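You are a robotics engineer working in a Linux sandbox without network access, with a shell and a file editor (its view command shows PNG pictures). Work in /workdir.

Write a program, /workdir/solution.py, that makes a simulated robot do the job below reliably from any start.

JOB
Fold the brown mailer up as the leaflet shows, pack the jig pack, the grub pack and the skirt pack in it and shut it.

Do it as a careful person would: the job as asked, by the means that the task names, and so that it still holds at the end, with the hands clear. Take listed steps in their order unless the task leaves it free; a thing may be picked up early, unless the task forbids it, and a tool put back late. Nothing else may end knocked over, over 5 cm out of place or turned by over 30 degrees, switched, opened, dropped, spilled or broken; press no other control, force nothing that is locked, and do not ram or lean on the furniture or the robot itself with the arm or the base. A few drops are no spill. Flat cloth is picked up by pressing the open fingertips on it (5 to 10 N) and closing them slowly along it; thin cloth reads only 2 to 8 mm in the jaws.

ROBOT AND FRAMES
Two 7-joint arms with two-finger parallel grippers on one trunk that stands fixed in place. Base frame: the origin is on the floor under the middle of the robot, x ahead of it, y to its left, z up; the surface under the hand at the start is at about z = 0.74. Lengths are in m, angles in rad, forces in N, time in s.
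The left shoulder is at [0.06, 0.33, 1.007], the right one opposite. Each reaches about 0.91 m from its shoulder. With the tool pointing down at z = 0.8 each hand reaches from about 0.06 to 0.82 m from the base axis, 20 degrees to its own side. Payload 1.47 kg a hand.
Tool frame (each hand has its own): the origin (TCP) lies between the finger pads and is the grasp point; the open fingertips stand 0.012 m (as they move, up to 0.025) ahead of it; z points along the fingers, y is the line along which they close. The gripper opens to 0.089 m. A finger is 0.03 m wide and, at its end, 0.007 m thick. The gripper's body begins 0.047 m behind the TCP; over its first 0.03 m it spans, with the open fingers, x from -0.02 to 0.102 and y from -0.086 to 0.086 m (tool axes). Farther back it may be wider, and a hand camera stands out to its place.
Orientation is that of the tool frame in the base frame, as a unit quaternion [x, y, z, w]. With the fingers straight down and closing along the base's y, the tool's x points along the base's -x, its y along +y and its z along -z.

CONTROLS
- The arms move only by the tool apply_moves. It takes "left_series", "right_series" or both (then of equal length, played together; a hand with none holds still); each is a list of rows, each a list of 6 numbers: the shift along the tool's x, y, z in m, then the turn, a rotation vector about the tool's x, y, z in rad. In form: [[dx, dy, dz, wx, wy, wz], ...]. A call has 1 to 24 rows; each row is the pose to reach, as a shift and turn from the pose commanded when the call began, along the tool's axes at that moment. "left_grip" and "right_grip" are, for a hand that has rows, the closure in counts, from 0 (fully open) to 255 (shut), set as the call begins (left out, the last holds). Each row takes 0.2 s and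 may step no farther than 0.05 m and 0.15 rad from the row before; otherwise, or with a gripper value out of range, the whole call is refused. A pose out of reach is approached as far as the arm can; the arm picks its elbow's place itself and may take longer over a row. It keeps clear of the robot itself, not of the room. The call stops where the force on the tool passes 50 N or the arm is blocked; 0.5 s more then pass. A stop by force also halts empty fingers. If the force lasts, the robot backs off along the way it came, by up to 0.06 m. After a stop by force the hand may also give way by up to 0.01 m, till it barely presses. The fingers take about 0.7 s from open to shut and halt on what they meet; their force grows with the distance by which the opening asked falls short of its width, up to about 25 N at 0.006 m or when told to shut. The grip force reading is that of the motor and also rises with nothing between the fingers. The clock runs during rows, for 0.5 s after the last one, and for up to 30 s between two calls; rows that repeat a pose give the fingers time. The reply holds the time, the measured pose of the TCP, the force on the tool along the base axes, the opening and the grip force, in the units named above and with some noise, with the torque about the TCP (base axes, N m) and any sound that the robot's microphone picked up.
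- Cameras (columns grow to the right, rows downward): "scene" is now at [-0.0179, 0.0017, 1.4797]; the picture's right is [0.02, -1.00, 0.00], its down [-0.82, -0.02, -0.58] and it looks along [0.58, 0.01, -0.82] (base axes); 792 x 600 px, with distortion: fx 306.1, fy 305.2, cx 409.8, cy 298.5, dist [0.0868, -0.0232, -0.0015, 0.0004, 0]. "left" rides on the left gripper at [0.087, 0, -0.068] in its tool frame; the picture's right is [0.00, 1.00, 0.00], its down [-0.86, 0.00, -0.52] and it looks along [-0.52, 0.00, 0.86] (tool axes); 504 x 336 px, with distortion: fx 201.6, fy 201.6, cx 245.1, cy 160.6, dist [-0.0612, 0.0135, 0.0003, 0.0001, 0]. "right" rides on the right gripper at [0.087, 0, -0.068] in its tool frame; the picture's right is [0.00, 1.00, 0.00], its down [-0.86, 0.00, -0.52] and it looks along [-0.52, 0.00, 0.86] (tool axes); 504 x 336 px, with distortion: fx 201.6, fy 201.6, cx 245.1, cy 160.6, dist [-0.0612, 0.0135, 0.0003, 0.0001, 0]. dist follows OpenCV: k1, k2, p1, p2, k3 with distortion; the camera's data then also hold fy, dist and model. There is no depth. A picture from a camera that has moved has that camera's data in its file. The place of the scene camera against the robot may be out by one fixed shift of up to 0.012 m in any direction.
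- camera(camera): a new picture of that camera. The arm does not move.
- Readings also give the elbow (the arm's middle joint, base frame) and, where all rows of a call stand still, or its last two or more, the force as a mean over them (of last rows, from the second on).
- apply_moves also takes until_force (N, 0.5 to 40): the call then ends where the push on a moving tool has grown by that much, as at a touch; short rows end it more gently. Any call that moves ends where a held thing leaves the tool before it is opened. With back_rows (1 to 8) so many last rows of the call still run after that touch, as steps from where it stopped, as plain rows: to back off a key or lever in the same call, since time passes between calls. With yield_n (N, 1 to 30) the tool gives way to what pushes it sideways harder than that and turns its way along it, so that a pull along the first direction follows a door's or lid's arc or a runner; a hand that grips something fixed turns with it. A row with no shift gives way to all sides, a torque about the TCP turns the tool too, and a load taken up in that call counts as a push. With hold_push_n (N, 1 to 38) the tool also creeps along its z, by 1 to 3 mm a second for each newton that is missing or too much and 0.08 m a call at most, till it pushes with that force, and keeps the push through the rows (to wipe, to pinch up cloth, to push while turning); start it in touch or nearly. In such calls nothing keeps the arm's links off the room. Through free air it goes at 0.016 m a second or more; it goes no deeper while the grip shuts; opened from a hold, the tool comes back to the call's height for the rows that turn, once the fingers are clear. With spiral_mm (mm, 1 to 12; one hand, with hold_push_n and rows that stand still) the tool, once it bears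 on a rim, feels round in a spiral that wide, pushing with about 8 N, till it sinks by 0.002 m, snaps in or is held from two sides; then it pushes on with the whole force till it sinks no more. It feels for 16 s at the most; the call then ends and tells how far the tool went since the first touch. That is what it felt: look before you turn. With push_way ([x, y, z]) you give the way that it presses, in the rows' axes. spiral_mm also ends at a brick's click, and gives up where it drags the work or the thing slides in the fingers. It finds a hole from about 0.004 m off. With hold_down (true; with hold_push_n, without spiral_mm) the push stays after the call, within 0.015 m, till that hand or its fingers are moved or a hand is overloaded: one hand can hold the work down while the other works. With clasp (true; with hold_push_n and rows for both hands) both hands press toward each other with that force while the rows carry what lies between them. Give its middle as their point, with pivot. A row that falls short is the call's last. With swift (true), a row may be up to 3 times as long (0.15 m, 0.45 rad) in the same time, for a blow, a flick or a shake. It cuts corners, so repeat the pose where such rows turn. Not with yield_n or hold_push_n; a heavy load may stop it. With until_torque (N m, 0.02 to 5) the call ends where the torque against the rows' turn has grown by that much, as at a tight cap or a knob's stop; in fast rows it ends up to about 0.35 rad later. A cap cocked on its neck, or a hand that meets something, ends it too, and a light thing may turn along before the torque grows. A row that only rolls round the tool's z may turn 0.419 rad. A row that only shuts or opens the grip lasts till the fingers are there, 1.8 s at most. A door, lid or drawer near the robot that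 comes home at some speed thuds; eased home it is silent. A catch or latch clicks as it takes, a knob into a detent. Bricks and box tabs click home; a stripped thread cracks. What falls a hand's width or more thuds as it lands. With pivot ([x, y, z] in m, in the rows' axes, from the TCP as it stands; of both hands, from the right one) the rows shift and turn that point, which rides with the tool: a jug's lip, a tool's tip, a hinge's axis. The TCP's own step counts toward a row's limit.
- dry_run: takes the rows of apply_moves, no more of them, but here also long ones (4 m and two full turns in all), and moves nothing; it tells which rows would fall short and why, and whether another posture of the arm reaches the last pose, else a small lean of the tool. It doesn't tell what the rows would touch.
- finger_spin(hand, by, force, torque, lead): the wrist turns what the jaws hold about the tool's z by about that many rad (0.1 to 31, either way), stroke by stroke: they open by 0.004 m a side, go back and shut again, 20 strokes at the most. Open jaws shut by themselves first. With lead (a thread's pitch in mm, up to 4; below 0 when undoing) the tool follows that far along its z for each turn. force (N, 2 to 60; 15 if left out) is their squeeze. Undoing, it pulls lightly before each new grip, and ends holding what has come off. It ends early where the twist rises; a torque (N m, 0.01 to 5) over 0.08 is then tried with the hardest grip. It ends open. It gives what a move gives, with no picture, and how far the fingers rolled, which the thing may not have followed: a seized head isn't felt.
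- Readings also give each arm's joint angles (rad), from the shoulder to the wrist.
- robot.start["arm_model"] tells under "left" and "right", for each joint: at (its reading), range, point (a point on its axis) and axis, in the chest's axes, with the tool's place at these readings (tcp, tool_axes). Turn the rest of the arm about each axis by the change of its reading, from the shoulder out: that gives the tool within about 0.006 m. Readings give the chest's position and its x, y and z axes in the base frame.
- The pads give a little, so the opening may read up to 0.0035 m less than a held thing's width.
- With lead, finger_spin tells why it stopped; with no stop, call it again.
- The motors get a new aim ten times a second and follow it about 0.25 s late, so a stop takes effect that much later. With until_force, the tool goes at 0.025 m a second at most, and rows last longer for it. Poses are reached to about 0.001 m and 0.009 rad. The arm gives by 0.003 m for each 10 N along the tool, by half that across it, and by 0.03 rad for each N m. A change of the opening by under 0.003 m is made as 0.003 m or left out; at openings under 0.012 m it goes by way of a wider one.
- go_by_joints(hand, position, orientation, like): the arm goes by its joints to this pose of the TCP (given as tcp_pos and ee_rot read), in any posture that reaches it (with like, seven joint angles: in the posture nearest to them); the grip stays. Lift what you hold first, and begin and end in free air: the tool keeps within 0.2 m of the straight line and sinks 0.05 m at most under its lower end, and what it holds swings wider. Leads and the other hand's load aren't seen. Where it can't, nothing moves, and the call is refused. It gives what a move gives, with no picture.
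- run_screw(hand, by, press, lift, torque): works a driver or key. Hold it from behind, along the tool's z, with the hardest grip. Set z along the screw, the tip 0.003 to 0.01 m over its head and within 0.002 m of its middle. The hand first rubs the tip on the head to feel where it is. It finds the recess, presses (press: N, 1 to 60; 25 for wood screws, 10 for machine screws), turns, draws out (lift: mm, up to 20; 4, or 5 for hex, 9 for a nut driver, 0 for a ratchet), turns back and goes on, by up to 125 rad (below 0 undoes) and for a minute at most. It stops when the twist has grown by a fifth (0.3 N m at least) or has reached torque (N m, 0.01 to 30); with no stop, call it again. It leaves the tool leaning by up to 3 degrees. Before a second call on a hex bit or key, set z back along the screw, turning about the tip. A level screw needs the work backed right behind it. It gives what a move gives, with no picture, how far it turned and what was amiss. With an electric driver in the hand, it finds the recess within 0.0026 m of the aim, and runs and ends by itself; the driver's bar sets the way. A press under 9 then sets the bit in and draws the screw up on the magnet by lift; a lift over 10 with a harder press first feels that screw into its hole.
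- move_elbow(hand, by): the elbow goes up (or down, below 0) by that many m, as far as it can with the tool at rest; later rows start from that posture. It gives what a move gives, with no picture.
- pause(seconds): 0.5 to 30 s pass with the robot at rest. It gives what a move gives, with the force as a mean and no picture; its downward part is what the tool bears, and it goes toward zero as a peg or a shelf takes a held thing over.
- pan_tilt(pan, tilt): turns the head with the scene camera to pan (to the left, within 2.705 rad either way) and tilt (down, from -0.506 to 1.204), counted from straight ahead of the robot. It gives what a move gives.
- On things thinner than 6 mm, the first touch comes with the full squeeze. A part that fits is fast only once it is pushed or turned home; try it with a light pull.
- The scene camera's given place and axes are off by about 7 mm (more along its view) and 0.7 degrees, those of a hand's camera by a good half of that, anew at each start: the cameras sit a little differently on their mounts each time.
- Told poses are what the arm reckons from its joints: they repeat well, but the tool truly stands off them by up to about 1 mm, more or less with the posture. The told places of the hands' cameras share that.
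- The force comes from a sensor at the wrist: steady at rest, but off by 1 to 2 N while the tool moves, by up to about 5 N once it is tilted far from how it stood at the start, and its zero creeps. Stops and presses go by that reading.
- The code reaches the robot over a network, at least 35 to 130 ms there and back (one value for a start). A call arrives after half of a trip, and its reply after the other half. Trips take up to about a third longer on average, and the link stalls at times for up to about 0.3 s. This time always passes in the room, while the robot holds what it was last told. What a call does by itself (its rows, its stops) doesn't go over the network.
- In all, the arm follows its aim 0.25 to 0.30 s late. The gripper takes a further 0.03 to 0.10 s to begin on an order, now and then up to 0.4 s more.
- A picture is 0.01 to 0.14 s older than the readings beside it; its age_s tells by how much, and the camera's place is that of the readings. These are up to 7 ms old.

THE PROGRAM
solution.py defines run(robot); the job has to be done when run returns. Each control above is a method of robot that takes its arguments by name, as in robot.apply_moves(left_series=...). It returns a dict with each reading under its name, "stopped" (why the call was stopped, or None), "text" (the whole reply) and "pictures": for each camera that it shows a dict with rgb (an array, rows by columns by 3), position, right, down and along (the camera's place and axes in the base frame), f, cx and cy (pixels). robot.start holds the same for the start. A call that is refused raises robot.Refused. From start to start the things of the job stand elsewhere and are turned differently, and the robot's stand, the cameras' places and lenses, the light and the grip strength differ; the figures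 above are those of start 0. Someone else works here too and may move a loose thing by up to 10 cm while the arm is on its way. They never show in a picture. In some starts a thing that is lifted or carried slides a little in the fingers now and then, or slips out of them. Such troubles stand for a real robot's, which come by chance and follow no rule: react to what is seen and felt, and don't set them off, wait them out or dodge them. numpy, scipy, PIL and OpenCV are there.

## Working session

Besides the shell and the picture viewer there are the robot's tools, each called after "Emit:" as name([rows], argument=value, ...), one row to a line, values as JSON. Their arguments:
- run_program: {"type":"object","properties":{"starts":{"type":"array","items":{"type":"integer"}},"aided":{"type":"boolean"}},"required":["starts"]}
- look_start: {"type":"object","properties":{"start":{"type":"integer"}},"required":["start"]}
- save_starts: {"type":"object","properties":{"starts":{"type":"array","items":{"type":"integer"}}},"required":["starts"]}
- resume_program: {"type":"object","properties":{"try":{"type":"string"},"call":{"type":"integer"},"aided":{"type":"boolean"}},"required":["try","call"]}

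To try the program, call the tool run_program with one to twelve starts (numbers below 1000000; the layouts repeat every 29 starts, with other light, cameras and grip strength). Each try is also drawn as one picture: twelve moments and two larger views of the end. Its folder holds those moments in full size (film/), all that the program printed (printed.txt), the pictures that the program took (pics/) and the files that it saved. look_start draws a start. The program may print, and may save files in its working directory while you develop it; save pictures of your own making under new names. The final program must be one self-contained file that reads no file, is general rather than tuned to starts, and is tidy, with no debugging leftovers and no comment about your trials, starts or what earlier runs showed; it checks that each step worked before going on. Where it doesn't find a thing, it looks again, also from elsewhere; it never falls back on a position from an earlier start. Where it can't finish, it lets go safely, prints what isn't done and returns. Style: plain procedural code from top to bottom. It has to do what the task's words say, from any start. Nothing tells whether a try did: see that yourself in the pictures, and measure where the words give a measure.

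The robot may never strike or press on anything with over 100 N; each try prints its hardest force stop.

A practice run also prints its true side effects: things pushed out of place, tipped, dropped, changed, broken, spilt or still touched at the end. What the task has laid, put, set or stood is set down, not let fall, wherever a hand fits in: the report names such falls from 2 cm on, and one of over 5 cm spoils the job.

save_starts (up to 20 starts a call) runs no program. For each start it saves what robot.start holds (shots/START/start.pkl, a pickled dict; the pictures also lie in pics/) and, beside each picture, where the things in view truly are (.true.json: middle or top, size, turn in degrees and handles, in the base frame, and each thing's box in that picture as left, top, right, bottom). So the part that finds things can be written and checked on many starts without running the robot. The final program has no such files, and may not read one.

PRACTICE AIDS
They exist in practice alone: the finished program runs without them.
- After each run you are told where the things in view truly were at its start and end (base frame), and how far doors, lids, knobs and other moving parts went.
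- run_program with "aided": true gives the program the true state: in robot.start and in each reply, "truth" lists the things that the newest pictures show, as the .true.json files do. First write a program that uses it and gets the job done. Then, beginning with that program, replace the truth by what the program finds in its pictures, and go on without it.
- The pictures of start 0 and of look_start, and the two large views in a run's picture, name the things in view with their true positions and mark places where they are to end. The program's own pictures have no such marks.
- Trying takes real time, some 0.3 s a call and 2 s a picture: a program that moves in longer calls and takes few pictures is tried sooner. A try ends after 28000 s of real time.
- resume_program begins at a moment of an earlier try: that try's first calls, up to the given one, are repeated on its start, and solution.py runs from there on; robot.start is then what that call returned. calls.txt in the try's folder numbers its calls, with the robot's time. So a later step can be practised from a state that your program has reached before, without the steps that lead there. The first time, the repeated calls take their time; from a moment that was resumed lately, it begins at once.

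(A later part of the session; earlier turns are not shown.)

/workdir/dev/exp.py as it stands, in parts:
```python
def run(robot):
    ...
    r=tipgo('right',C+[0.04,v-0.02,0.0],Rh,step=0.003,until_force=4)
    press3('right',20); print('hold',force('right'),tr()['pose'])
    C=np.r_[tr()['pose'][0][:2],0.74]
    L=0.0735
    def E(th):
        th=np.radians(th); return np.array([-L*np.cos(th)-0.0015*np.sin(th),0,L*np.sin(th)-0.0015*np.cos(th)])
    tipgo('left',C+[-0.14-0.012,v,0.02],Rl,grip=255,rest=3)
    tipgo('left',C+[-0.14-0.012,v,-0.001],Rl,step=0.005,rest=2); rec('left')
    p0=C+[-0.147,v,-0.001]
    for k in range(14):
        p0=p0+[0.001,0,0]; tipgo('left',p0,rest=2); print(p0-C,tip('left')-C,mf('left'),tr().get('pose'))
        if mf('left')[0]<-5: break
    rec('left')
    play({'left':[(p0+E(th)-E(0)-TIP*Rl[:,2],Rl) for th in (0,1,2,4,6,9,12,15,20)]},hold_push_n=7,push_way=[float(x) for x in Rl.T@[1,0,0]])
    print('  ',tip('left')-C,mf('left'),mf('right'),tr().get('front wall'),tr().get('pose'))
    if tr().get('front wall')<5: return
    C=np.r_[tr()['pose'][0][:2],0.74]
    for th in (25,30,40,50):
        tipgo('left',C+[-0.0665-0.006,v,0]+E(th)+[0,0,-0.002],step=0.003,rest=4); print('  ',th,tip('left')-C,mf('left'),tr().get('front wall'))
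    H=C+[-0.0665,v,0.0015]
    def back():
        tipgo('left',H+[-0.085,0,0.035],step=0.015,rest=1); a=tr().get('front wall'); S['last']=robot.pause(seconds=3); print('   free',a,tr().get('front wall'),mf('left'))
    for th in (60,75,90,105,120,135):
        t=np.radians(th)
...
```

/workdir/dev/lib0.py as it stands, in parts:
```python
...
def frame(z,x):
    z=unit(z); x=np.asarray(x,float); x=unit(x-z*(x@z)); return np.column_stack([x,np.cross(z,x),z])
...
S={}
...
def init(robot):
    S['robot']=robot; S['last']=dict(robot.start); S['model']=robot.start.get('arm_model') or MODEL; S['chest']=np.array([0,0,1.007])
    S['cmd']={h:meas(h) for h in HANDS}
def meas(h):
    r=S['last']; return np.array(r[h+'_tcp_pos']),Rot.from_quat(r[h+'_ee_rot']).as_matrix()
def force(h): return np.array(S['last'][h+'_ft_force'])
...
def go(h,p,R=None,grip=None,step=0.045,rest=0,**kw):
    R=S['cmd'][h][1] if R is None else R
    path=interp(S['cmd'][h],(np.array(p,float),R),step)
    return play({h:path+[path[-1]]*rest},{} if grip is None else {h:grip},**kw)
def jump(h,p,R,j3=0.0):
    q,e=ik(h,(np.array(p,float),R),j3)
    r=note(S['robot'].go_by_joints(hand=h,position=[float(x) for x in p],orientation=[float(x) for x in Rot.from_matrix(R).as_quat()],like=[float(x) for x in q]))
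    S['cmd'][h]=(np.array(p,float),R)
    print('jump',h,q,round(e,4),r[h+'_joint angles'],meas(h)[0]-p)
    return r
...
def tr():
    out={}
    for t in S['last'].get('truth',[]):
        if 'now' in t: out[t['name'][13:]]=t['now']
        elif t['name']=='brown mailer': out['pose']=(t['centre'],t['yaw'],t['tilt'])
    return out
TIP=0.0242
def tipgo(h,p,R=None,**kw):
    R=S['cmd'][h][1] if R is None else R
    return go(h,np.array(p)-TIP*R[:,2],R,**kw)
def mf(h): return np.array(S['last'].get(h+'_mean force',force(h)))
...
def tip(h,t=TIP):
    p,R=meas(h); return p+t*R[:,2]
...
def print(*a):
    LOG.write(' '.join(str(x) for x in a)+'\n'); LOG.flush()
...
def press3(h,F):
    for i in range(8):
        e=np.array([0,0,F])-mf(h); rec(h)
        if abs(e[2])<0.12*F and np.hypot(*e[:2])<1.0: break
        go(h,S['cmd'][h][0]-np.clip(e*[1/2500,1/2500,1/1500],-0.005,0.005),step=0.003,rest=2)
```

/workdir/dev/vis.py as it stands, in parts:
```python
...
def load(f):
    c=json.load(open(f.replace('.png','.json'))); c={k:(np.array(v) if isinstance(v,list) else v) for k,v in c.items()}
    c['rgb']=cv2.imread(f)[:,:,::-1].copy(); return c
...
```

```bash
cd /workdir; tail -n +3 $(ls -d runs/* | tail -1)/log.txt
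```

```text
   STOP stopped in row 6 (right hand): the force on the tool changed by as much as was asked; the commanded 
REC right [0.672, 0.789, 0.133, 1.614, 0.686, 0.466, -1.4] [0.0, 0.0, 0.0, 0.0, 0.0, 0.0] [0.0, -0.1, 0.2] [0.01, -0.04, -0.01]
REC right [0.67, 0.792, 0.136, 1.611, 0.688, 0.464, -1.403] [0.0006, 0.00074, 0.0047, 0.00174, -0.00173, 0.00099] [-1.91, -1.87, 6.64] [-0.1, 0.03, 0.0]
REC right [0.665, 0.792, 0.141, 1.614, 0.691, 0.457, -1.41] [0.00136, 0.00139, 0.0096, 0.00447, -0.00446, 0.00024] [-2.87, -2.44, 12.65] [-0.11, 0.05, -0.02]
REC right [0.661, 0.791, 0.148, 1.618, 0.695, 0.45, -1.419] [0.00241, 0.00226, 0.0144, 0.00894, -0.00892, 0.00049] [-3.68, -3.72, 18.79] [-0.16, 0.08, -0.01]
REC right [0.658, 0.789, 0.154, 1.625, 0.7, 0.438, -1.426] [0.00368, 0.00365, 0.01521, 0.01341, -0.01338, 0.00073] [-0.34, -0.4, 17.22] [-0.08, -0.04, 0.0]
REC right [0.658, 0.789, 0.154, 1.625, 0.7, 0.436, -1.428] [0.00382, 0.00381, 0.01706, 0.01341, -0.01338, 0.00073] [-1.55, -1.63, 19.89] [-0.11, 0.0, 0.0]
REC right [0.654, 0.789, 0.157, 1.627, 0.703, 0.435, -1.431] [0.00444, 0.00446, 0.01713, 0.01515, -0.01438, -0.00101] [-0.85, 0.21, 19.26] [-0.04, -0.02, -0.01]
hold [-0.9  0.1 19.2] ([0.477, 0.171, 0.741], -90.0, 0)
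REC left [0.337, -0.106, 0.094, 2.887, 0.03, 0.365, 1.972] [-0.0006, -0.0003, 0.0011, -0.00141, 0.00141, -0.00283] [0.06, 0.48, 0.9] [-0.03, -0.02, 0.01]
[-0.146  0.04  -0.001] [-0.1468  0.0399  0.0001] [-1.31  0.1   3.23] ([0.477, 0.171, 0.741], -90.0, 0)
[-0.145  0.04  -0.001] [-0.146   0.0396  0.    ] [-1.87  0.05  0.95] ([0.477, 0.171, 0.741], -90.0, 0)
[-0.144  0.04  -0.001] [-0.1457  0.0397  0.    ] [-4.86 -1.76  3.74] ([0.477, 0.171, 0.741], -90.0, 0)
[-0.143  0.04  -0.001] [-0.1457  0.0398  0.    ] [-4.37 -2.29  1.22] ([0.477, 0.171, 0.741], -90.0, 0)
[-0.142  0.04  -0.001] [-0.1456  0.0398  0.    ] [-6.77  0.47  5.5 ] ([0.477, 0.171, 0.741], -90.0, 0)
REC left [0.33, -0.086, 0.089, 2.862, 0.026, 0.37, 1.96] [-0.0035, -0.0002, 0.001, 0.0, 0.00566, -0.00283] [-6.77, 0.47, 5.5] [-0.05, 0.18, 0.0]
   [-0.1372  0.0399  0.0251] [ 0.   0.4 -0.1] [ 0.9  0.9 18.1] -0.0 ([0.478, 0.172, 0.741], -90.0, 0)
```

```bash
cd /workdir; python3 - <<'EOF'
s=open('dev/exp.py').read()
a=s.index("    p0=C+[-0.147,v,-0.001]"); b=s.index("    if tr().get('front wall')<5")
s=s[:a]+"""    p0=C+[-0.141,v,-0.001]
    tipgo('left',p0,step=0.003,rest=2); print(tip('left')-C,mf('left'),mf('right'),tr().get('pose'))
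    for th in (0.7,1.4,2,3,5,8,12,20):
        tipgo('left',p0+E(th)-E(0),step=0.003,rest=1); print('  ',th,tip('left')-C,mf('left'),mf('right'),tr().get('front wall'),tr().get('pose'))
"""+s[b:]
open('dev/exp.py','w').write(s)
EOF
cat dev/lib0.py dev/exp.py > solution.py
```

```text
(no output)
```

Emit:
run_program(starts=[1], aided=true)

```text
start 1: the program ran to its end; ended at 35 s after 21 calls; force stops 0; side effects: lure box is still touched; picture: runs/016_start1/film.png
truly, at the start (base frame, m): brown mailer middle [0.476, 0.17, 0.741], turned -90.0 degrees; jig pack middle [0.393, -0.323, 0.76], turned -45.0 degrees; brown mailer inside top [0.48, 0.17, 0.743], turned -90.0 degrees; grub pack middle [0.446, -0.263, 0.76], turned -42.0 degrees; skirt pack middle [0.499, -0.204, 0.76], turned -38.0 degrees; order board middle [0.446, -0.263, 0.746], turned -42.0 degrees; brown mailer front wall middle [0.373, 0.17, 0.741], turned to 0.0 degrees (shut 90.0, open 0.0); brown mailer right front ear middle [0.374, 0.035, 0.741], turned to -0.0 degrees (shut 90.0, open 0.0); brown mailer left front ear middle [0.374, 0.305, 0.741], turned to -0.0 degrees (shut 90.0, open 0.0); brown mailer back wall middle [0.579, 0.17, 0.741], turned to -0.0 degrees (shut 90.0, open 0.0); brown mailer right outer wall middle [0.476, 0.025, 0.741], turned to 0.0 degrees (shut 90.0, open 0.0); brown mailer left outer wall middle [0.476, 0.315, 0.741], turned to 0.0 degrees (shut 90.0, open 0.0); brown mailer right inner wall middle [0.476, -0.054, 0.741], turned to 0.0 degrees (shut 90.0, open 0.0); brown mailer right wall top middle [0.476, -0.015, 0.741], turned to 0.0 degrees (shut 90.0, open 0.0); brown mailer left wall top middle [0.476, 0.355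, 0.741], turned to 0.0 degrees (shut 90.0, open 0.0); brown mailer right back ear middle [0.578, 0.035, 0.741], turned to 0.0 degrees (shut 90.0, open 0.0)
truly, at the end (base frame, m): brown mailer middle [0.478, 0.172, 0.741], turned -90.0 degrees; jig pack middle [0.393, -0.323, 0.76], turned -45.0 degrees; brown mailer inside top [0.482, 0.172, 0.743], turned -90.0 degrees; grub pack middle [0.446, -0.263, 0.76], turned -42.0 degrees; skirt pack middle [0.499, -0.204, 0.76], turned -38.0 degrees; brown mailer back wall middle [0.581, 0.171, 0.741], turned to 0.0 degrees (shut 90.0, open 0.0); brown mailer front wall middle [0.375, 0.172, 0.741], turned to -0.0 degrees (shut 90.0, open 0.0); brown mailer left front ear middle [0.377, 0.307, 0.742], turned to 0.0 degrees (shut 90.0, open 0.0); brown mailer left back ear middle [0.58, 0.306, 0.742], turned to 0.0 degrees (shut 90.0, open 0.0); brown mailer left outer wall middle [0.479, 0.317, 0.741], turned to 0.0 degrees (shut 90.0, open 0.0); brown mailer right back ear middle [0.579, 0.036, 0.742], turned to 0.0 degrees (shut 90.0, open 0.0); brown mailer right outer wall middle [0.477, 0.027, 0.742], turned to 0.0 degrees (shut 90.0, open 0.0); brown mailer lid middle [0.682, 0.17, 0.741], turned to -0.0 degrees (shut 90.0, open 0.0); brown mailer right front ear middle [0.375, 0.037, 0.742], turned to 0.0 degrees (shut 90.0, open 0.0); brown mailer left wall top middle [0.479, 0.356, 0.742], turned to -0.0 degrees (shut 90.0, open 0.0); brown mailer right wall top middle [0.477, -0.013, 0.742], turned to -0.0 degrees (shut 90.0, open 0.0)
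truly, parts that move: brown mailer front wall turns from 90 (shut) to 0 (open) degrees: 0 at the start, 0 to 5.9 on the way, -0 at the end; brown mailer right front ear turns from 90 (shut) to 0 (open) degrees: -0 at the start, -0 to -0 on the way, 0 at the end; brown mailer left front ear turns from 90 (shut) to 0 (open) degrees: -0 at the start, -0 to -0 on the way, 0 at the end; brown mailer back wall turns from 90 (shut) to 0 (open) degrees: -0 at the start, -0 to -0 on the way, 0 at the end; brown mailer right outer wall turns from 90 (shut) to 0 (open) degrees: 0 at the start, 0 to 0.1 on the way, 0 at the end; brown mailer left outer wall turns from 90 (shut) to 0 (open) degrees: 0 at the start, 0 to 0 on the way, 0 at the end; brown mailer right inner wall turns from 90 (shut) to 0 (open) degrees: 0 at the start, 0 to 0 on the way, 0 at the end; brown mailer right wall top turns from 90 (shut) to 0 (open) degrees: 0 at the start, 0 to 0 on the way, -0 at the end
```

```bash
cd /workdir; grep -v -e REC -e jump $(ls -d runs/* | tail -1)/log.txt
```

```text
   STOP stopped in row 6 (right hand): the force on the tool changed by as much as was asked; the commanded 
hold [-0.9  0.1 19.2] ([0.477, 0.171, 0.741], -90.0, 0)
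[-0.1452  0.0397  0.0001] [-8.24 -1.96  4.71] [-0.04  0.66 18.74] ([0.477, 0.171, 0.741], -90.0, 0)
   0.7 [-0.1452  0.0397  0.0001] [-8.2 -1.8  4.6] [ 0.   0.6 18.7] 0.0 ([0.477, 0.171, 0.741], -90.0, 0)
   1.4 [-0.1449  0.0403  0.    ] [-6.  -1.5  1.3] [ 0.5  0.7 18.8] 0.0 ([0.477, 0.172, 0.741], -90.0, 0)
   2 [-0.1448  0.0404  0.0003] [-5.5 -0.9 -0.5] [ 0.5  0.8 18.8] 0.3 ([0.478, 0.172, 0.741], -90.0, 0)
   3 [-0.1449  0.0403  0.0017] [-5.4 -1.  -0.3] [ 0.6  0.8 18.8] 1.2 ([0.478, 0.172, 0.741], -90.0, 0)
   5 [-0.1446  0.0405  0.0037] [-5.1 -0.5 -0.7] [ 0.6  0.8 18.7] 2.9 ([0.478, 0.172, 0.741], -90.0, 0)
   8 [-0.1444  0.0406  0.0075] [-4.6 -1.2 -1.5] [ 0.7  0.8 18.6] 5.9 ([0.478, 0.172, 0.741], -90.0, 0)
   12 [-0.14    0.0403  0.0147] [-0.1  0.4 -0.1] [ 0.6  0.9 18.8] -0.0 ([0.478, 0.172, 0.741], -90.0, 0)
   20 [-0.137   0.0399  0.0254] [ 0.1  0.4 -0.1] [ 0.7  0.8 18.9] -0.0 ([0.478, 0.172, 0.741], -90.0, 0)
```

```bash
cd /workdir; cat > dev/exp.py <<'EOF'
def run(robot):
    init(robot); t0=time.time()
    C=np.array([0.476,0.17,0.74])
    Rh=frame([0.0,0.5,-0.85],[0,1,0])
    Rl=frame([0,-0.0,-1],[0,1,0])
    jump('left',[0.32,0.24,0.92],Rl)
    jump('right',[0.5,0.1,0.92],Rh)
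    v=0.04
    tipgo('right',C+[0.04,v-0.02,0.02],Rh,grip=255)
    r=tipgo('right',C+[0.04,v-0.02,0.0],Rh,step=0.003,until_force=4)
    press3('right',22); print('hold',force('right'),tr()['pose'])
    L=0.0735
    def E(th):
        th=np.radians(th); return np.array([-L*np.cos(th)-0.0015*np.sin(th),0,L*np.sin(th)-0.0015*np.cos(th)])
    for name,Rl,g in (('xface',frame([0,0,-1],[-1,0,0]),255),('pad',frame([0.08,0,-1],[0,1,0]),100)):
        if g==255: o=-TIP*Rl[:,2]+[-0.015,0,0]
        else: o=-0.0225*Rl[:,2]+Rl[:,1]*0.027*np.sign(Rl[0,1])+[0,0,0.0005]
        def tg(p,**kw):
            go('left',p+o,Rl,**kw); return meas('left')[0]-o
        C=np.r_[tr()['pose'][0][:2],0.74]
        tg(C+[-0.148,v,0.03],grip=g,rest=2)
        m=tg(C+[-0.148,v,0.004]); f0=mf('left')
        m=tg(C+[-0.148,v,-0.001],step=0.003,rest=2); print(name,m-C,mf('left'),f0,S['last']['left_width'])
        p0=C+[-0.134,v,-0.001]
        m=tg(p0,step=0.004,rest=2); print(m-C,mf('left'),mf('right'),tr().get('pose'))
        for th in (2,3,5,8):
            m=tg(p0+E(th)-E(0),step=0.003,rest=1); print('  ',th,m-C,mf('left'),tr().get('front wall'))
        p0=p0+E(th)-E(0)
        for k in range(9):
            if tr().get('front wall')<2: break
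            p0=p0-[0.0007,0,0]; m=tg(p0,rest=2); print('   ease',m-C,mf('left'),tr().get('front wall'))
        tg(C+[-0.15,v,0.03])
    print('real',time.time()-t0,S['last']['time_s'])
EOF
cat dev/lib0.py dev/exp.py > solution.py
```

```text
(no output)
```

Emit:
run_program(starts=[1], aided=true)

```text
start 1: the program ran to its end; ended at 45 s after 28 calls; force stops 1, the hardest at 50 N; side effects: lure box is still touched; picture: runs/017_start1/film.png
truly, at the start (base frame, m): brown mailer middle [0.476, 0.17, 0.741], turned -90.0 degrees; jig pack middle [0.393, -0.323, 0.76], turned -45.0 degrees; brown mailer inside top [0.48, 0.17, 0.743], turned -90.0 degrees; grub pack middle [0.446, -0.263, 0.76], turned -42.0 degrees; skirt pack middle [0.499, -0.204, 0.76], turned -38.0 degrees; order board middle [0.446, -0.263, 0.746], turned -42.0 degrees; brown mailer front wall middle [0.373, 0.17, 0.741], turned to 0.0 degrees (shut 90.0, open 0.0); brown mailer right front ear middle [0.374, 0.035, 0.741], turned to -0.0 degrees (shut 90.0, open 0.0); brown mailer left front ear middle [0.374, 0.305, 0.741], turned to -0.0 degrees (shut 90.0, open 0.0); brown mailer back wall middle [0.579, 0.17, 0.741], turned to -0.0 degrees (shut 90.0, open 0.0); brown mailer right outer wall middle [0.476, 0.025, 0.741], turned to 0.0 degrees (shut 90.0, open 0.0); brown mailer left outer wall middle [0.476, 0.315, 0.741], turned to 0.0 degrees (shut 90.0, open 0.0); brown mailer right inner wall middle [0.476, -0.054, 0.741], turned to 0.0 degrees (shut 90.0, open 0.0); brown mailer right wall top middle [0.476, -0.015, 0.741], turned to 0.0 degrees (shut 90.0, open 0.0); brown mailer left wall top middle [0.476, 0.355, 0.741], turned to 0.0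 degrees (shut 90.0, open 0.0); brown mailer right back ear middle [0.578, 0.035, 0.741], turned to 0.0 degrees (shut 90.0, open 0.0)
truly, at the end (base frame, m): brown mailer middle [0.487, 0.172, 0.741], turned -90.0 degrees; jig pack middle [0.393, -0.323, 0.76], turned -45.0 degrees; brown mailer inside top [0.491, 0.172, 0.743], turned -90.0 degrees; grub pack middle [0.446, -0.263, 0.76], turned -42.0 degrees; skirt pack middle [0.499, -0.204, 0.76], turned -38.0 degrees; brown mailer front wall middle [0.384, 0.172, 0.742], turned to 0.1 degrees (shut 90.0, open 0.0); brown mailer back wall middle [0.59, 0.171, 0.741], turned to 0.0 degrees (shut 90.0, open 0.0); brown mailer left front ear middle [0.386, 0.308, 0.742], turned to 0.0 degrees (shut 90.0, open 0.0); brown mailer left outer wall middle [0.488, 0.317, 0.741], turned to 0.0 degrees (shut 90.0, open 0.0); brown mailer left back ear middle [0.589, 0.306, 0.742], turned to 0.0 degrees (shut 90.0, open 0.0); brown mailer right outer wall middle [0.486, 0.027, 0.741], turned to 0.0 degrees (shut 90.0, open 0.0); brown mailer right back ear middle [0.588, 0.036, 0.742], turned to 0.0 degrees (shut 90.0, open 0.0); brown mailer lid middle [0.691, 0.17, 0.741], turned to -0.0 degrees (shut 90.0, open 0.0); brown mailer left wall top middle [0.488, 0.357, 0.742], turned to 0.0 degrees (shut 90.0, open 0.0); brown mailer right front ear middle [0.384, 0.037, 0.742], turned to 0.0 degrees (shut 90.0, open 0.0); brown mailer right wall top middle [0.486, -0.013, 0.742], turned to 0.0 degrees (shut 90.0, open 0.0)
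truly, parts that move: brown mailer front wall turns from 90 (shut) to 0 (open) degrees: 0 at the start, 0 to 0.3 on the way, 0.1 at the end; brown mailer right front ear turns from 90 (shut) to 0 (open) degrees: -0 at the start, -0 to -0 on the way, 0 at the end; brown mailer left front ear turns from 90 (shut) to 0 (open) degrees: -0 at the start, -0 to -0 on the way, 0 at the end; brown mailer back wall turns from 90 (shut) to 0 (open) degrees: -0 at the start, -0 to -0 on the way, 0 at the end; brown mailer right outer wall turns from 90 (shut) to 0 (open) degrees: 0 at the start, 0 to 0 on the way, 0 at the end; brown mailer left outer wall turns from 90 (shut) to 0 (open) degrees: 0 at the start, 0 to 0 on the way, 0 at the end; brown mailer right inner wall turns from 90 (shut) to 0 (open) degrees: 0 at the start, 0 to 0 on the way, 0 at the end; brown mailer right wall top turns from 90 (shut) to 0 (open) degrees: 0 at the start, 0 to 0 on the way, 0 at the end
```

```bash
cd /workdir; grep -v -e REC -e jump $(ls -d runs/* | tail -1)/log.txt
```

```text
   STOP stopped in row 6 (right hand): the force on the tool changed by as much as was asked; the commanded 
hold [-0.8 -0.5 21.5] ([0.477, 0.171, 0.741], -90.0, 0)
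xface [-0.1482  0.0398  0.0002] [-0.43  0.21  0.45] [-0.2  0.3  0.1] 0.0
   STOP stopped in row 3 (left hand): the force on the tool passed its limit at 50 N (the readings are from 
[-0.1445  0.0402  0.0002] [0.  0.4 0.1] [-0.2 -0.2  1.5] ([0.477, 0.171, 0.741], -90.0, 0)
   2 [-0.1348  0.0403  0.0013] [-1.7  0.3  0. ] 0.0
   3 [-0.134   0.0401  0.0024] [-1.   0.  -0.1] 0.3
   5 [-0.134   0.0399  0.0049] [ 0.2  0.1 -0.3] 0.3
   8 [-0.1339  0.0402  0.0092] [ 0.   0.6 -0.1] 0.3
pad [-0.1483  0.0404 -0.0004] [0.27 0.3  0.16] [ 0.4  0.  -0.1] 0.0536
[-0.1345  0.0401 -0.0008] [-3.88  0.94  4.84] [ 0.75 -0.05  2.79] ([0.486, 0.171, 0.741], -90.0, 0)
   2 [-0.1342  0.0402  0.0013] [0.  0.4 0.1] 0.1
   3 [-0.1344  0.04    0.0024] [0.1 0.2 0. ] 0.1
   5 [-0.1343  0.0406  0.005 ] [ 0.1  0.  -0.1] 0.1
   8 [-0.1342  0.0406  0.0093] [-0.1  0.  -0.4] 0.1
real 131.96508717536926 45.4
```

```bash
cd /workdir; head -14 runs/017_start1/calls.txt | tr '\n' ';'; grep -c REC runs/017_start1/log.txt; python3 - <<'EOF'
import pickle
m=pickle.load(open('shots/1/start.pkl','rb'))['arm_model']
open('dev/lib0.py','a').write('MODEL='+repr(m)+'\n')
EOF
cat > dev/exp.py <<'EOF'
def run(robot):
    init(robot); t0=time.time()
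    print(robot.start.keys())
    robot.camera(camera='scene'); S['last']=robot.pause(seconds=0.5)
    v=0.04
    L=0.0735
    def E(th):
        th=np.radians(th); return np.array([-L*np.cos(th)-0.0015*np.sin(th),0,L*np.sin(th)-0.0015*np.cos(th)])
    for name,Rl,g in (('pad',frame([0.10,0,-1],[0,1,0]),100),('back',frame([0,0,-1],[0,1,0]),255)):
        if g==255: o=-TIP*Rl[:,2]+[-0.006,0,0]
        else: o=-0.022*Rl[:,2]+Rl[:,1]*0.027*np.sign(Rl[0,1])+[0,0,0.0005]
        def tg(p,**kw):
            go('left',p+o,Rl,**kw); return meas('left')[0]-o
        C=np.r_[tr()['pose'][0][:2],0.74]
        tg(C+[-0.143,v,0.02],grip=g,rest=1)
        m=tg(C+[-0.143,v,-0.002],step=0.006,rest=2); print(name,m-C,mf('left'),S['last']['left_width'])
        z=m[2]-0.74+0.0002
        tg(C+[-0.143,v,z])
        for u in (-0.140,-0.138,-0.136,-0.134,-0.132):
            p0=C+[u,v,z]
            m=tg(p0,step=0.002,rest=1); print(m-C,mf('left'),mf('right'),tr().get('pose'))
            if mf('left')[0]<(-9 if g==255 else -5): break
        for th in (2,5,8):
            m=tg(p0+E(th)-E(0),step=0.003,rest=1); print('  ',th,m-C,mf('left'),tr().get('front wall'))
        if g==255: break
        p0=p0+E(th)-E(0)
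        for k in range(9):
            if tr().get('front wall')<2: break
            p0=p0-[0.0007,0,0]; m=tg(p0,rest=2); print('   ease',m-C,mf('left'),tr().get('front wall'))
        tg(C+[-0.15,v,0.02])
    for th in (12,16,20,30,40,50):
        m=tg(p0+E(th)-E(0),step=0.004,rest=2); print('  ',th,m-C,mf('left'),tr().get('front wall'))
        if tr().get('front wall')<5: return
    C=np.r_[tr()['pose'][0][:2],0.74]
    H=C+[-0.0665,v,0.0015]
    def back():
        tipgo('left',H+[-0.085,0,0.035],step=0.02,rest=1); a=tr().get('front wall'); S['last']=robot.pause(seconds=2); print('   free',a,tr().get('front wall'),mf('left'))
    for th in (70,90,110,130):
        t=np.radians(th)
        if th<=90: p=H+E(th)+[-0.007,0,-0.008]
        else: p=H+0.06*np.array([-np.cos(t),0,np.sin(t)])+[-0.0075,0,0]
        tipgo('left',p,step=0.015,rest=3); print(th,tip('left')-C,mf('left'),tr().get('front wall'))
        if th>=90: back()
    robot.camera(camera='left');robot.camera(camera='scene')
    print('real',time.time()-t0,S['last']['time_s'])
EOF
cat dev/lib0.py dev/exp.py > solution.py
```

```text
1 5.8 s go_by_joints;2 8.4 s go_by_joints;3 10.0 s apply_moves;4 11.8 s apply_moves;5 13.3 s apply_moves;6 14.7 s apply_moves;7 16.2 s apply_moves;8 17.4 s apply_moves;9 18.7 s apply_moves;10 19.9 s apply_moves;11 23.4 s apply_moves;12 24.2 s apply_moves;13 25.7 s apply_moves;14 26.8 s apply_moves;7
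```

Emit:
resume_program(try="runs/017_start1", call=10, aided=true)

```text
start 1: the program ran to its end; ended at 55 s after 29 calls; force stops 0; side effects: lure box is still touched; picture: runs/018_start1/film.png
truly, at the start (base frame, m): brown mailer middle [0.476, 0.17, 0.741], turned -90.0 degrees; jig pack middle [0.393, -0.323, 0.76], turned -45.0 degrees; brown mailer inside top [0.48, 0.17, 0.743], turned -90.0 degrees; grub pack middle [0.446, -0.263, 0.76], turned -42.0 degrees; skirt pack middle [0.499, -0.204, 0.76], turned -38.0 degrees; order board middle [0.446, -0.263, 0.746], turned -42.0 degrees; brown mailer front wall middle [0.373, 0.17, 0.741], turned to 0.0 degrees (shut 90.0, open 0.0); brown mailer right front ear middle [0.374, 0.035, 0.741], turned to -0.0 degrees (shut 90.0, open 0.0); brown mailer left front ear middle [0.374, 0.305, 0.741], turned to -0.0 degrees (shut 90.0, open 0.0); brown mailer back wall middle [0.579, 0.17, 0.741], turned to -0.0 degrees (shut 90.0, open 0.0); brown mailer right outer wall middle [0.476, 0.025, 0.741], turned to 0.0 degrees (shut 90.0, open 0.0); brown mailer left outer wall middle [0.476, 0.315, 0.741], turned to 0.0 degrees (shut 90.0, open 0.0); brown mailer right inner wall middle [0.476, -0.054, 0.741], turned to 0.0 degrees (shut 90.0, open 0.0); brown mailer right wall top middle [0.476, -0.015, 0.741], turned to 0.0 degrees (shut 90.0, open 0.0); brown mailer left wall top middle [0.476, 0.355, 0.741], turned to 0.0 degrees (shut 90.0, open 0.0); brown mailer right back ear middle [0.578, 0.035, 0.741], turned to 0.0 degrees (shut 90.0, open 0.0)
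truly, at the end (base frame, m): brown mailer middle [0.477, 0.171, 0.741], turned -90.0 degrees; jig pack middle [0.393, -0.323, 0.76], turned -45.0 degrees; brown mailer inside top [0.481, 0.171, 0.743], turned -90.0 degrees; grub pack middle [0.446, -0.263, 0.76], turned -42.0 degrees; skirt pack middle [0.499, -0.204, 0.76], turned -38.0 degrees; brown mailer front wall middle [0.375, 0.172, 0.741], turned to -0.0 degrees (shut 90.0, open 0.0); brown mailer back wall middle [0.581, 0.171, 0.741], turned to 0.0 degrees (shut 90.0, open 0.0); brown mailer left front ear middle [0.376, 0.307, 0.742], turned to 0.0 degrees (shut 90.0, open 0.0); brown mailer left back ear middle [0.58, 0.306, 0.742], turned to 0.0 degrees (shut 90.0, open 0.0); brown mailer left outer wall middle [0.478, 0.316, 0.741], turned to 0.0 degrees (shut 90.0, open 0.0); brown mailer right back ear middle [0.579, 0.036, 0.742], turned to 0.0 degrees (shut 90.0, open 0.0); brown mailer right outer wall middle [0.477, 0.026, 0.741], turned to 0.0 degrees (shut 90.0, open 0.0); brown mailer lid middle [0.682, 0.171, 0.741], turned to -0.0 degrees (shut 90.0, open 0.0); brown mailer right front ear middle [0.375, 0.037, 0.742], turned to 0.0 degrees (shut 90.0, open 0.0); brown mailer left wall top middle [0.478, 0.356, 0.742], turned to -0.0 degrees (shut 90.0, open 0.0); brown mailer right wall top middle [0.477, -0.013, 0.742], turned to -0.0 degrees (shut 90.0, open 0.0)
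truly, parts that move: brown mailer front wall turns from 90 (shut) to 0 (open) degrees: 0 at the start, 0 to 7 on the way, -0 at the end; brown mailer right front ear turns from 90 (shut) to 0 (open) degrees: -0 at the start, -0 to -0 on the way, 0 at the end; brown mailer left front ear turns from 90 (shut) to 0 (open) degrees: -0 at the start, -0 to -0 on the way, 0 at the end; brown mailer back wall turns from 90 (shut) to 0 (open) degrees: -0 at the start, -0 to -0 on the way, 0 at the end; brown mailer right outer wall turns from 90 (shut) to 0 (open) degrees: 0 at the start, 0 to 0 on the way, 0 at the end; brown mailer left outer wall turns from 90 (shut) to 0 (open) degrees: 0 at the start, 0 to 0 on the way, 0 at the end; brown mailer right inner wall turns from 90 (shut) to 0 (open) degrees: 0 at the start, 0 to 0 on the way, 0 at the end; brown mailer right wall top turns from 90 (shut) to 0 (open) degrees: 0 at the start, 0 to 0 on the way, -0 at the end
```

```bash
cd /workdir; grep -v -e REC -e jump $(ls -d runs/* | tail -1)/log.txt
```

```text
dict_keys(['stopped', 'text', 'time_s', 'left_tcp_pos', 'left_ee_rot', 'left_ft_force', 'left_mean force', 'left_ft_torque', 'left_width', 'left_grasp_force', 'left_joint angles', 'left_elbow', 'right_tcp_pos', 'right_ee_rot', 'right_ft_force', 'right_mean force', 'right_ft_torque', 'right_width', 'right_grasp_force', 'right_joint angles', 'right_elbow', "right joints allow a turn about the tool's z of", 'chest position', 'chest axes', 'head pan, tilt', 'truth', 'pictures', 'arm_model'])
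pad [-0.143   0.0399  0.    ] [-1.57  0.01  4.36] 0.0544
[-0.1395  0.0404  0.0003] [-0.3  0.4 -0.2] [-0.7 -0.5 21.7] ([0.477, 0.171, 0.741], -90.0, 0)
[-0.139   0.0403  0.0002] [-2.7  0.8  0.5] [-0.7 -0.3 21.6] ([0.477, 0.171, 0.741], -90.0, 0)
[-0.1388  0.0403 -0.0001] [-4.7  0.9  2. ] [-0.6 -0.4 21.6] ([0.477, 0.171, 0.741], -90.0, 0)
[-0.1381  0.04   -0.0003] [-7.8  1.   4.4] [-0.3 -0.3 21.4] ([0.477, 0.171, 0.741], -90.0, 0)
   2 [-0.1382  0.0403  0.0004] [-7.2  0.3 -0.8] 0.6
   5 [-0.1377  0.0407  0.0053] [-6.  -0.3 -0.6] 4.2
   8 [-0.1374  0.0408  0.008 ] [-6.7 -0.3 -1.7] 6.4
   ease [-0.1375  0.0408  0.008 ] [-5.87 -0.4  -1.58] 6.4
   ease [-0.1374  0.041   0.009 ] [-4.6  -0.26 -1.61] 7.0
   ease [-0.1374  0.041   0.009 ] [-4.5  -0.29 -1.68] 7.0
   ease [-0.1364  0.0403  0.0111] [-0.56  0.22 -0.08] 0.1
back [-0.1426  0.0403  0.    ] [-1.35  0.58  5.31] 0.0
[-0.1399  0.0409  0.0004] [ 0.   0.4 -0.4] [ 0.   0.2 21.2] ([0.477, 0.171, 0.741], -90.0, 0)
[-0.1388  0.0405  0.0004] [-2.7  0.3  0.7] [ 0.2  0.2 21.2] ([0.477, 0.171, 0.741], -90.0, 0)
[-0.1361  0.04    0.0023] [-2.8  0.2  5.5] [ 0.1  0.3 21.2] ([0.477, 0.171, 0.741], -90.0, 0)
[-0.1348  0.0397  0.0026] [-4.1  0.7  6.7] [ 0.2  0.4 21.2] ([0.477, 0.171, 0.741], -90.0, 0)
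[-0.1323  0.0401  0.0028] [-4.4 -0.4  7.5] [ 0.3  0.4 21.1] ([0.477, 0.171, 0.741], -90.0, 0)
   2 [-0.1313  0.0398  0.003 ] [0.2 0.1 0.4] -0.0
   5 [-0.132   0.0399  0.0067] [0.1 0.  0. ] -0.0
   8 [-0.1314  0.0404  0.0105] [-0.2  0.1  0. ] -0.0
   12 [-0.1308  0.0403  0.0156] [ 0.04 -0.04  0.24] -0.0
```

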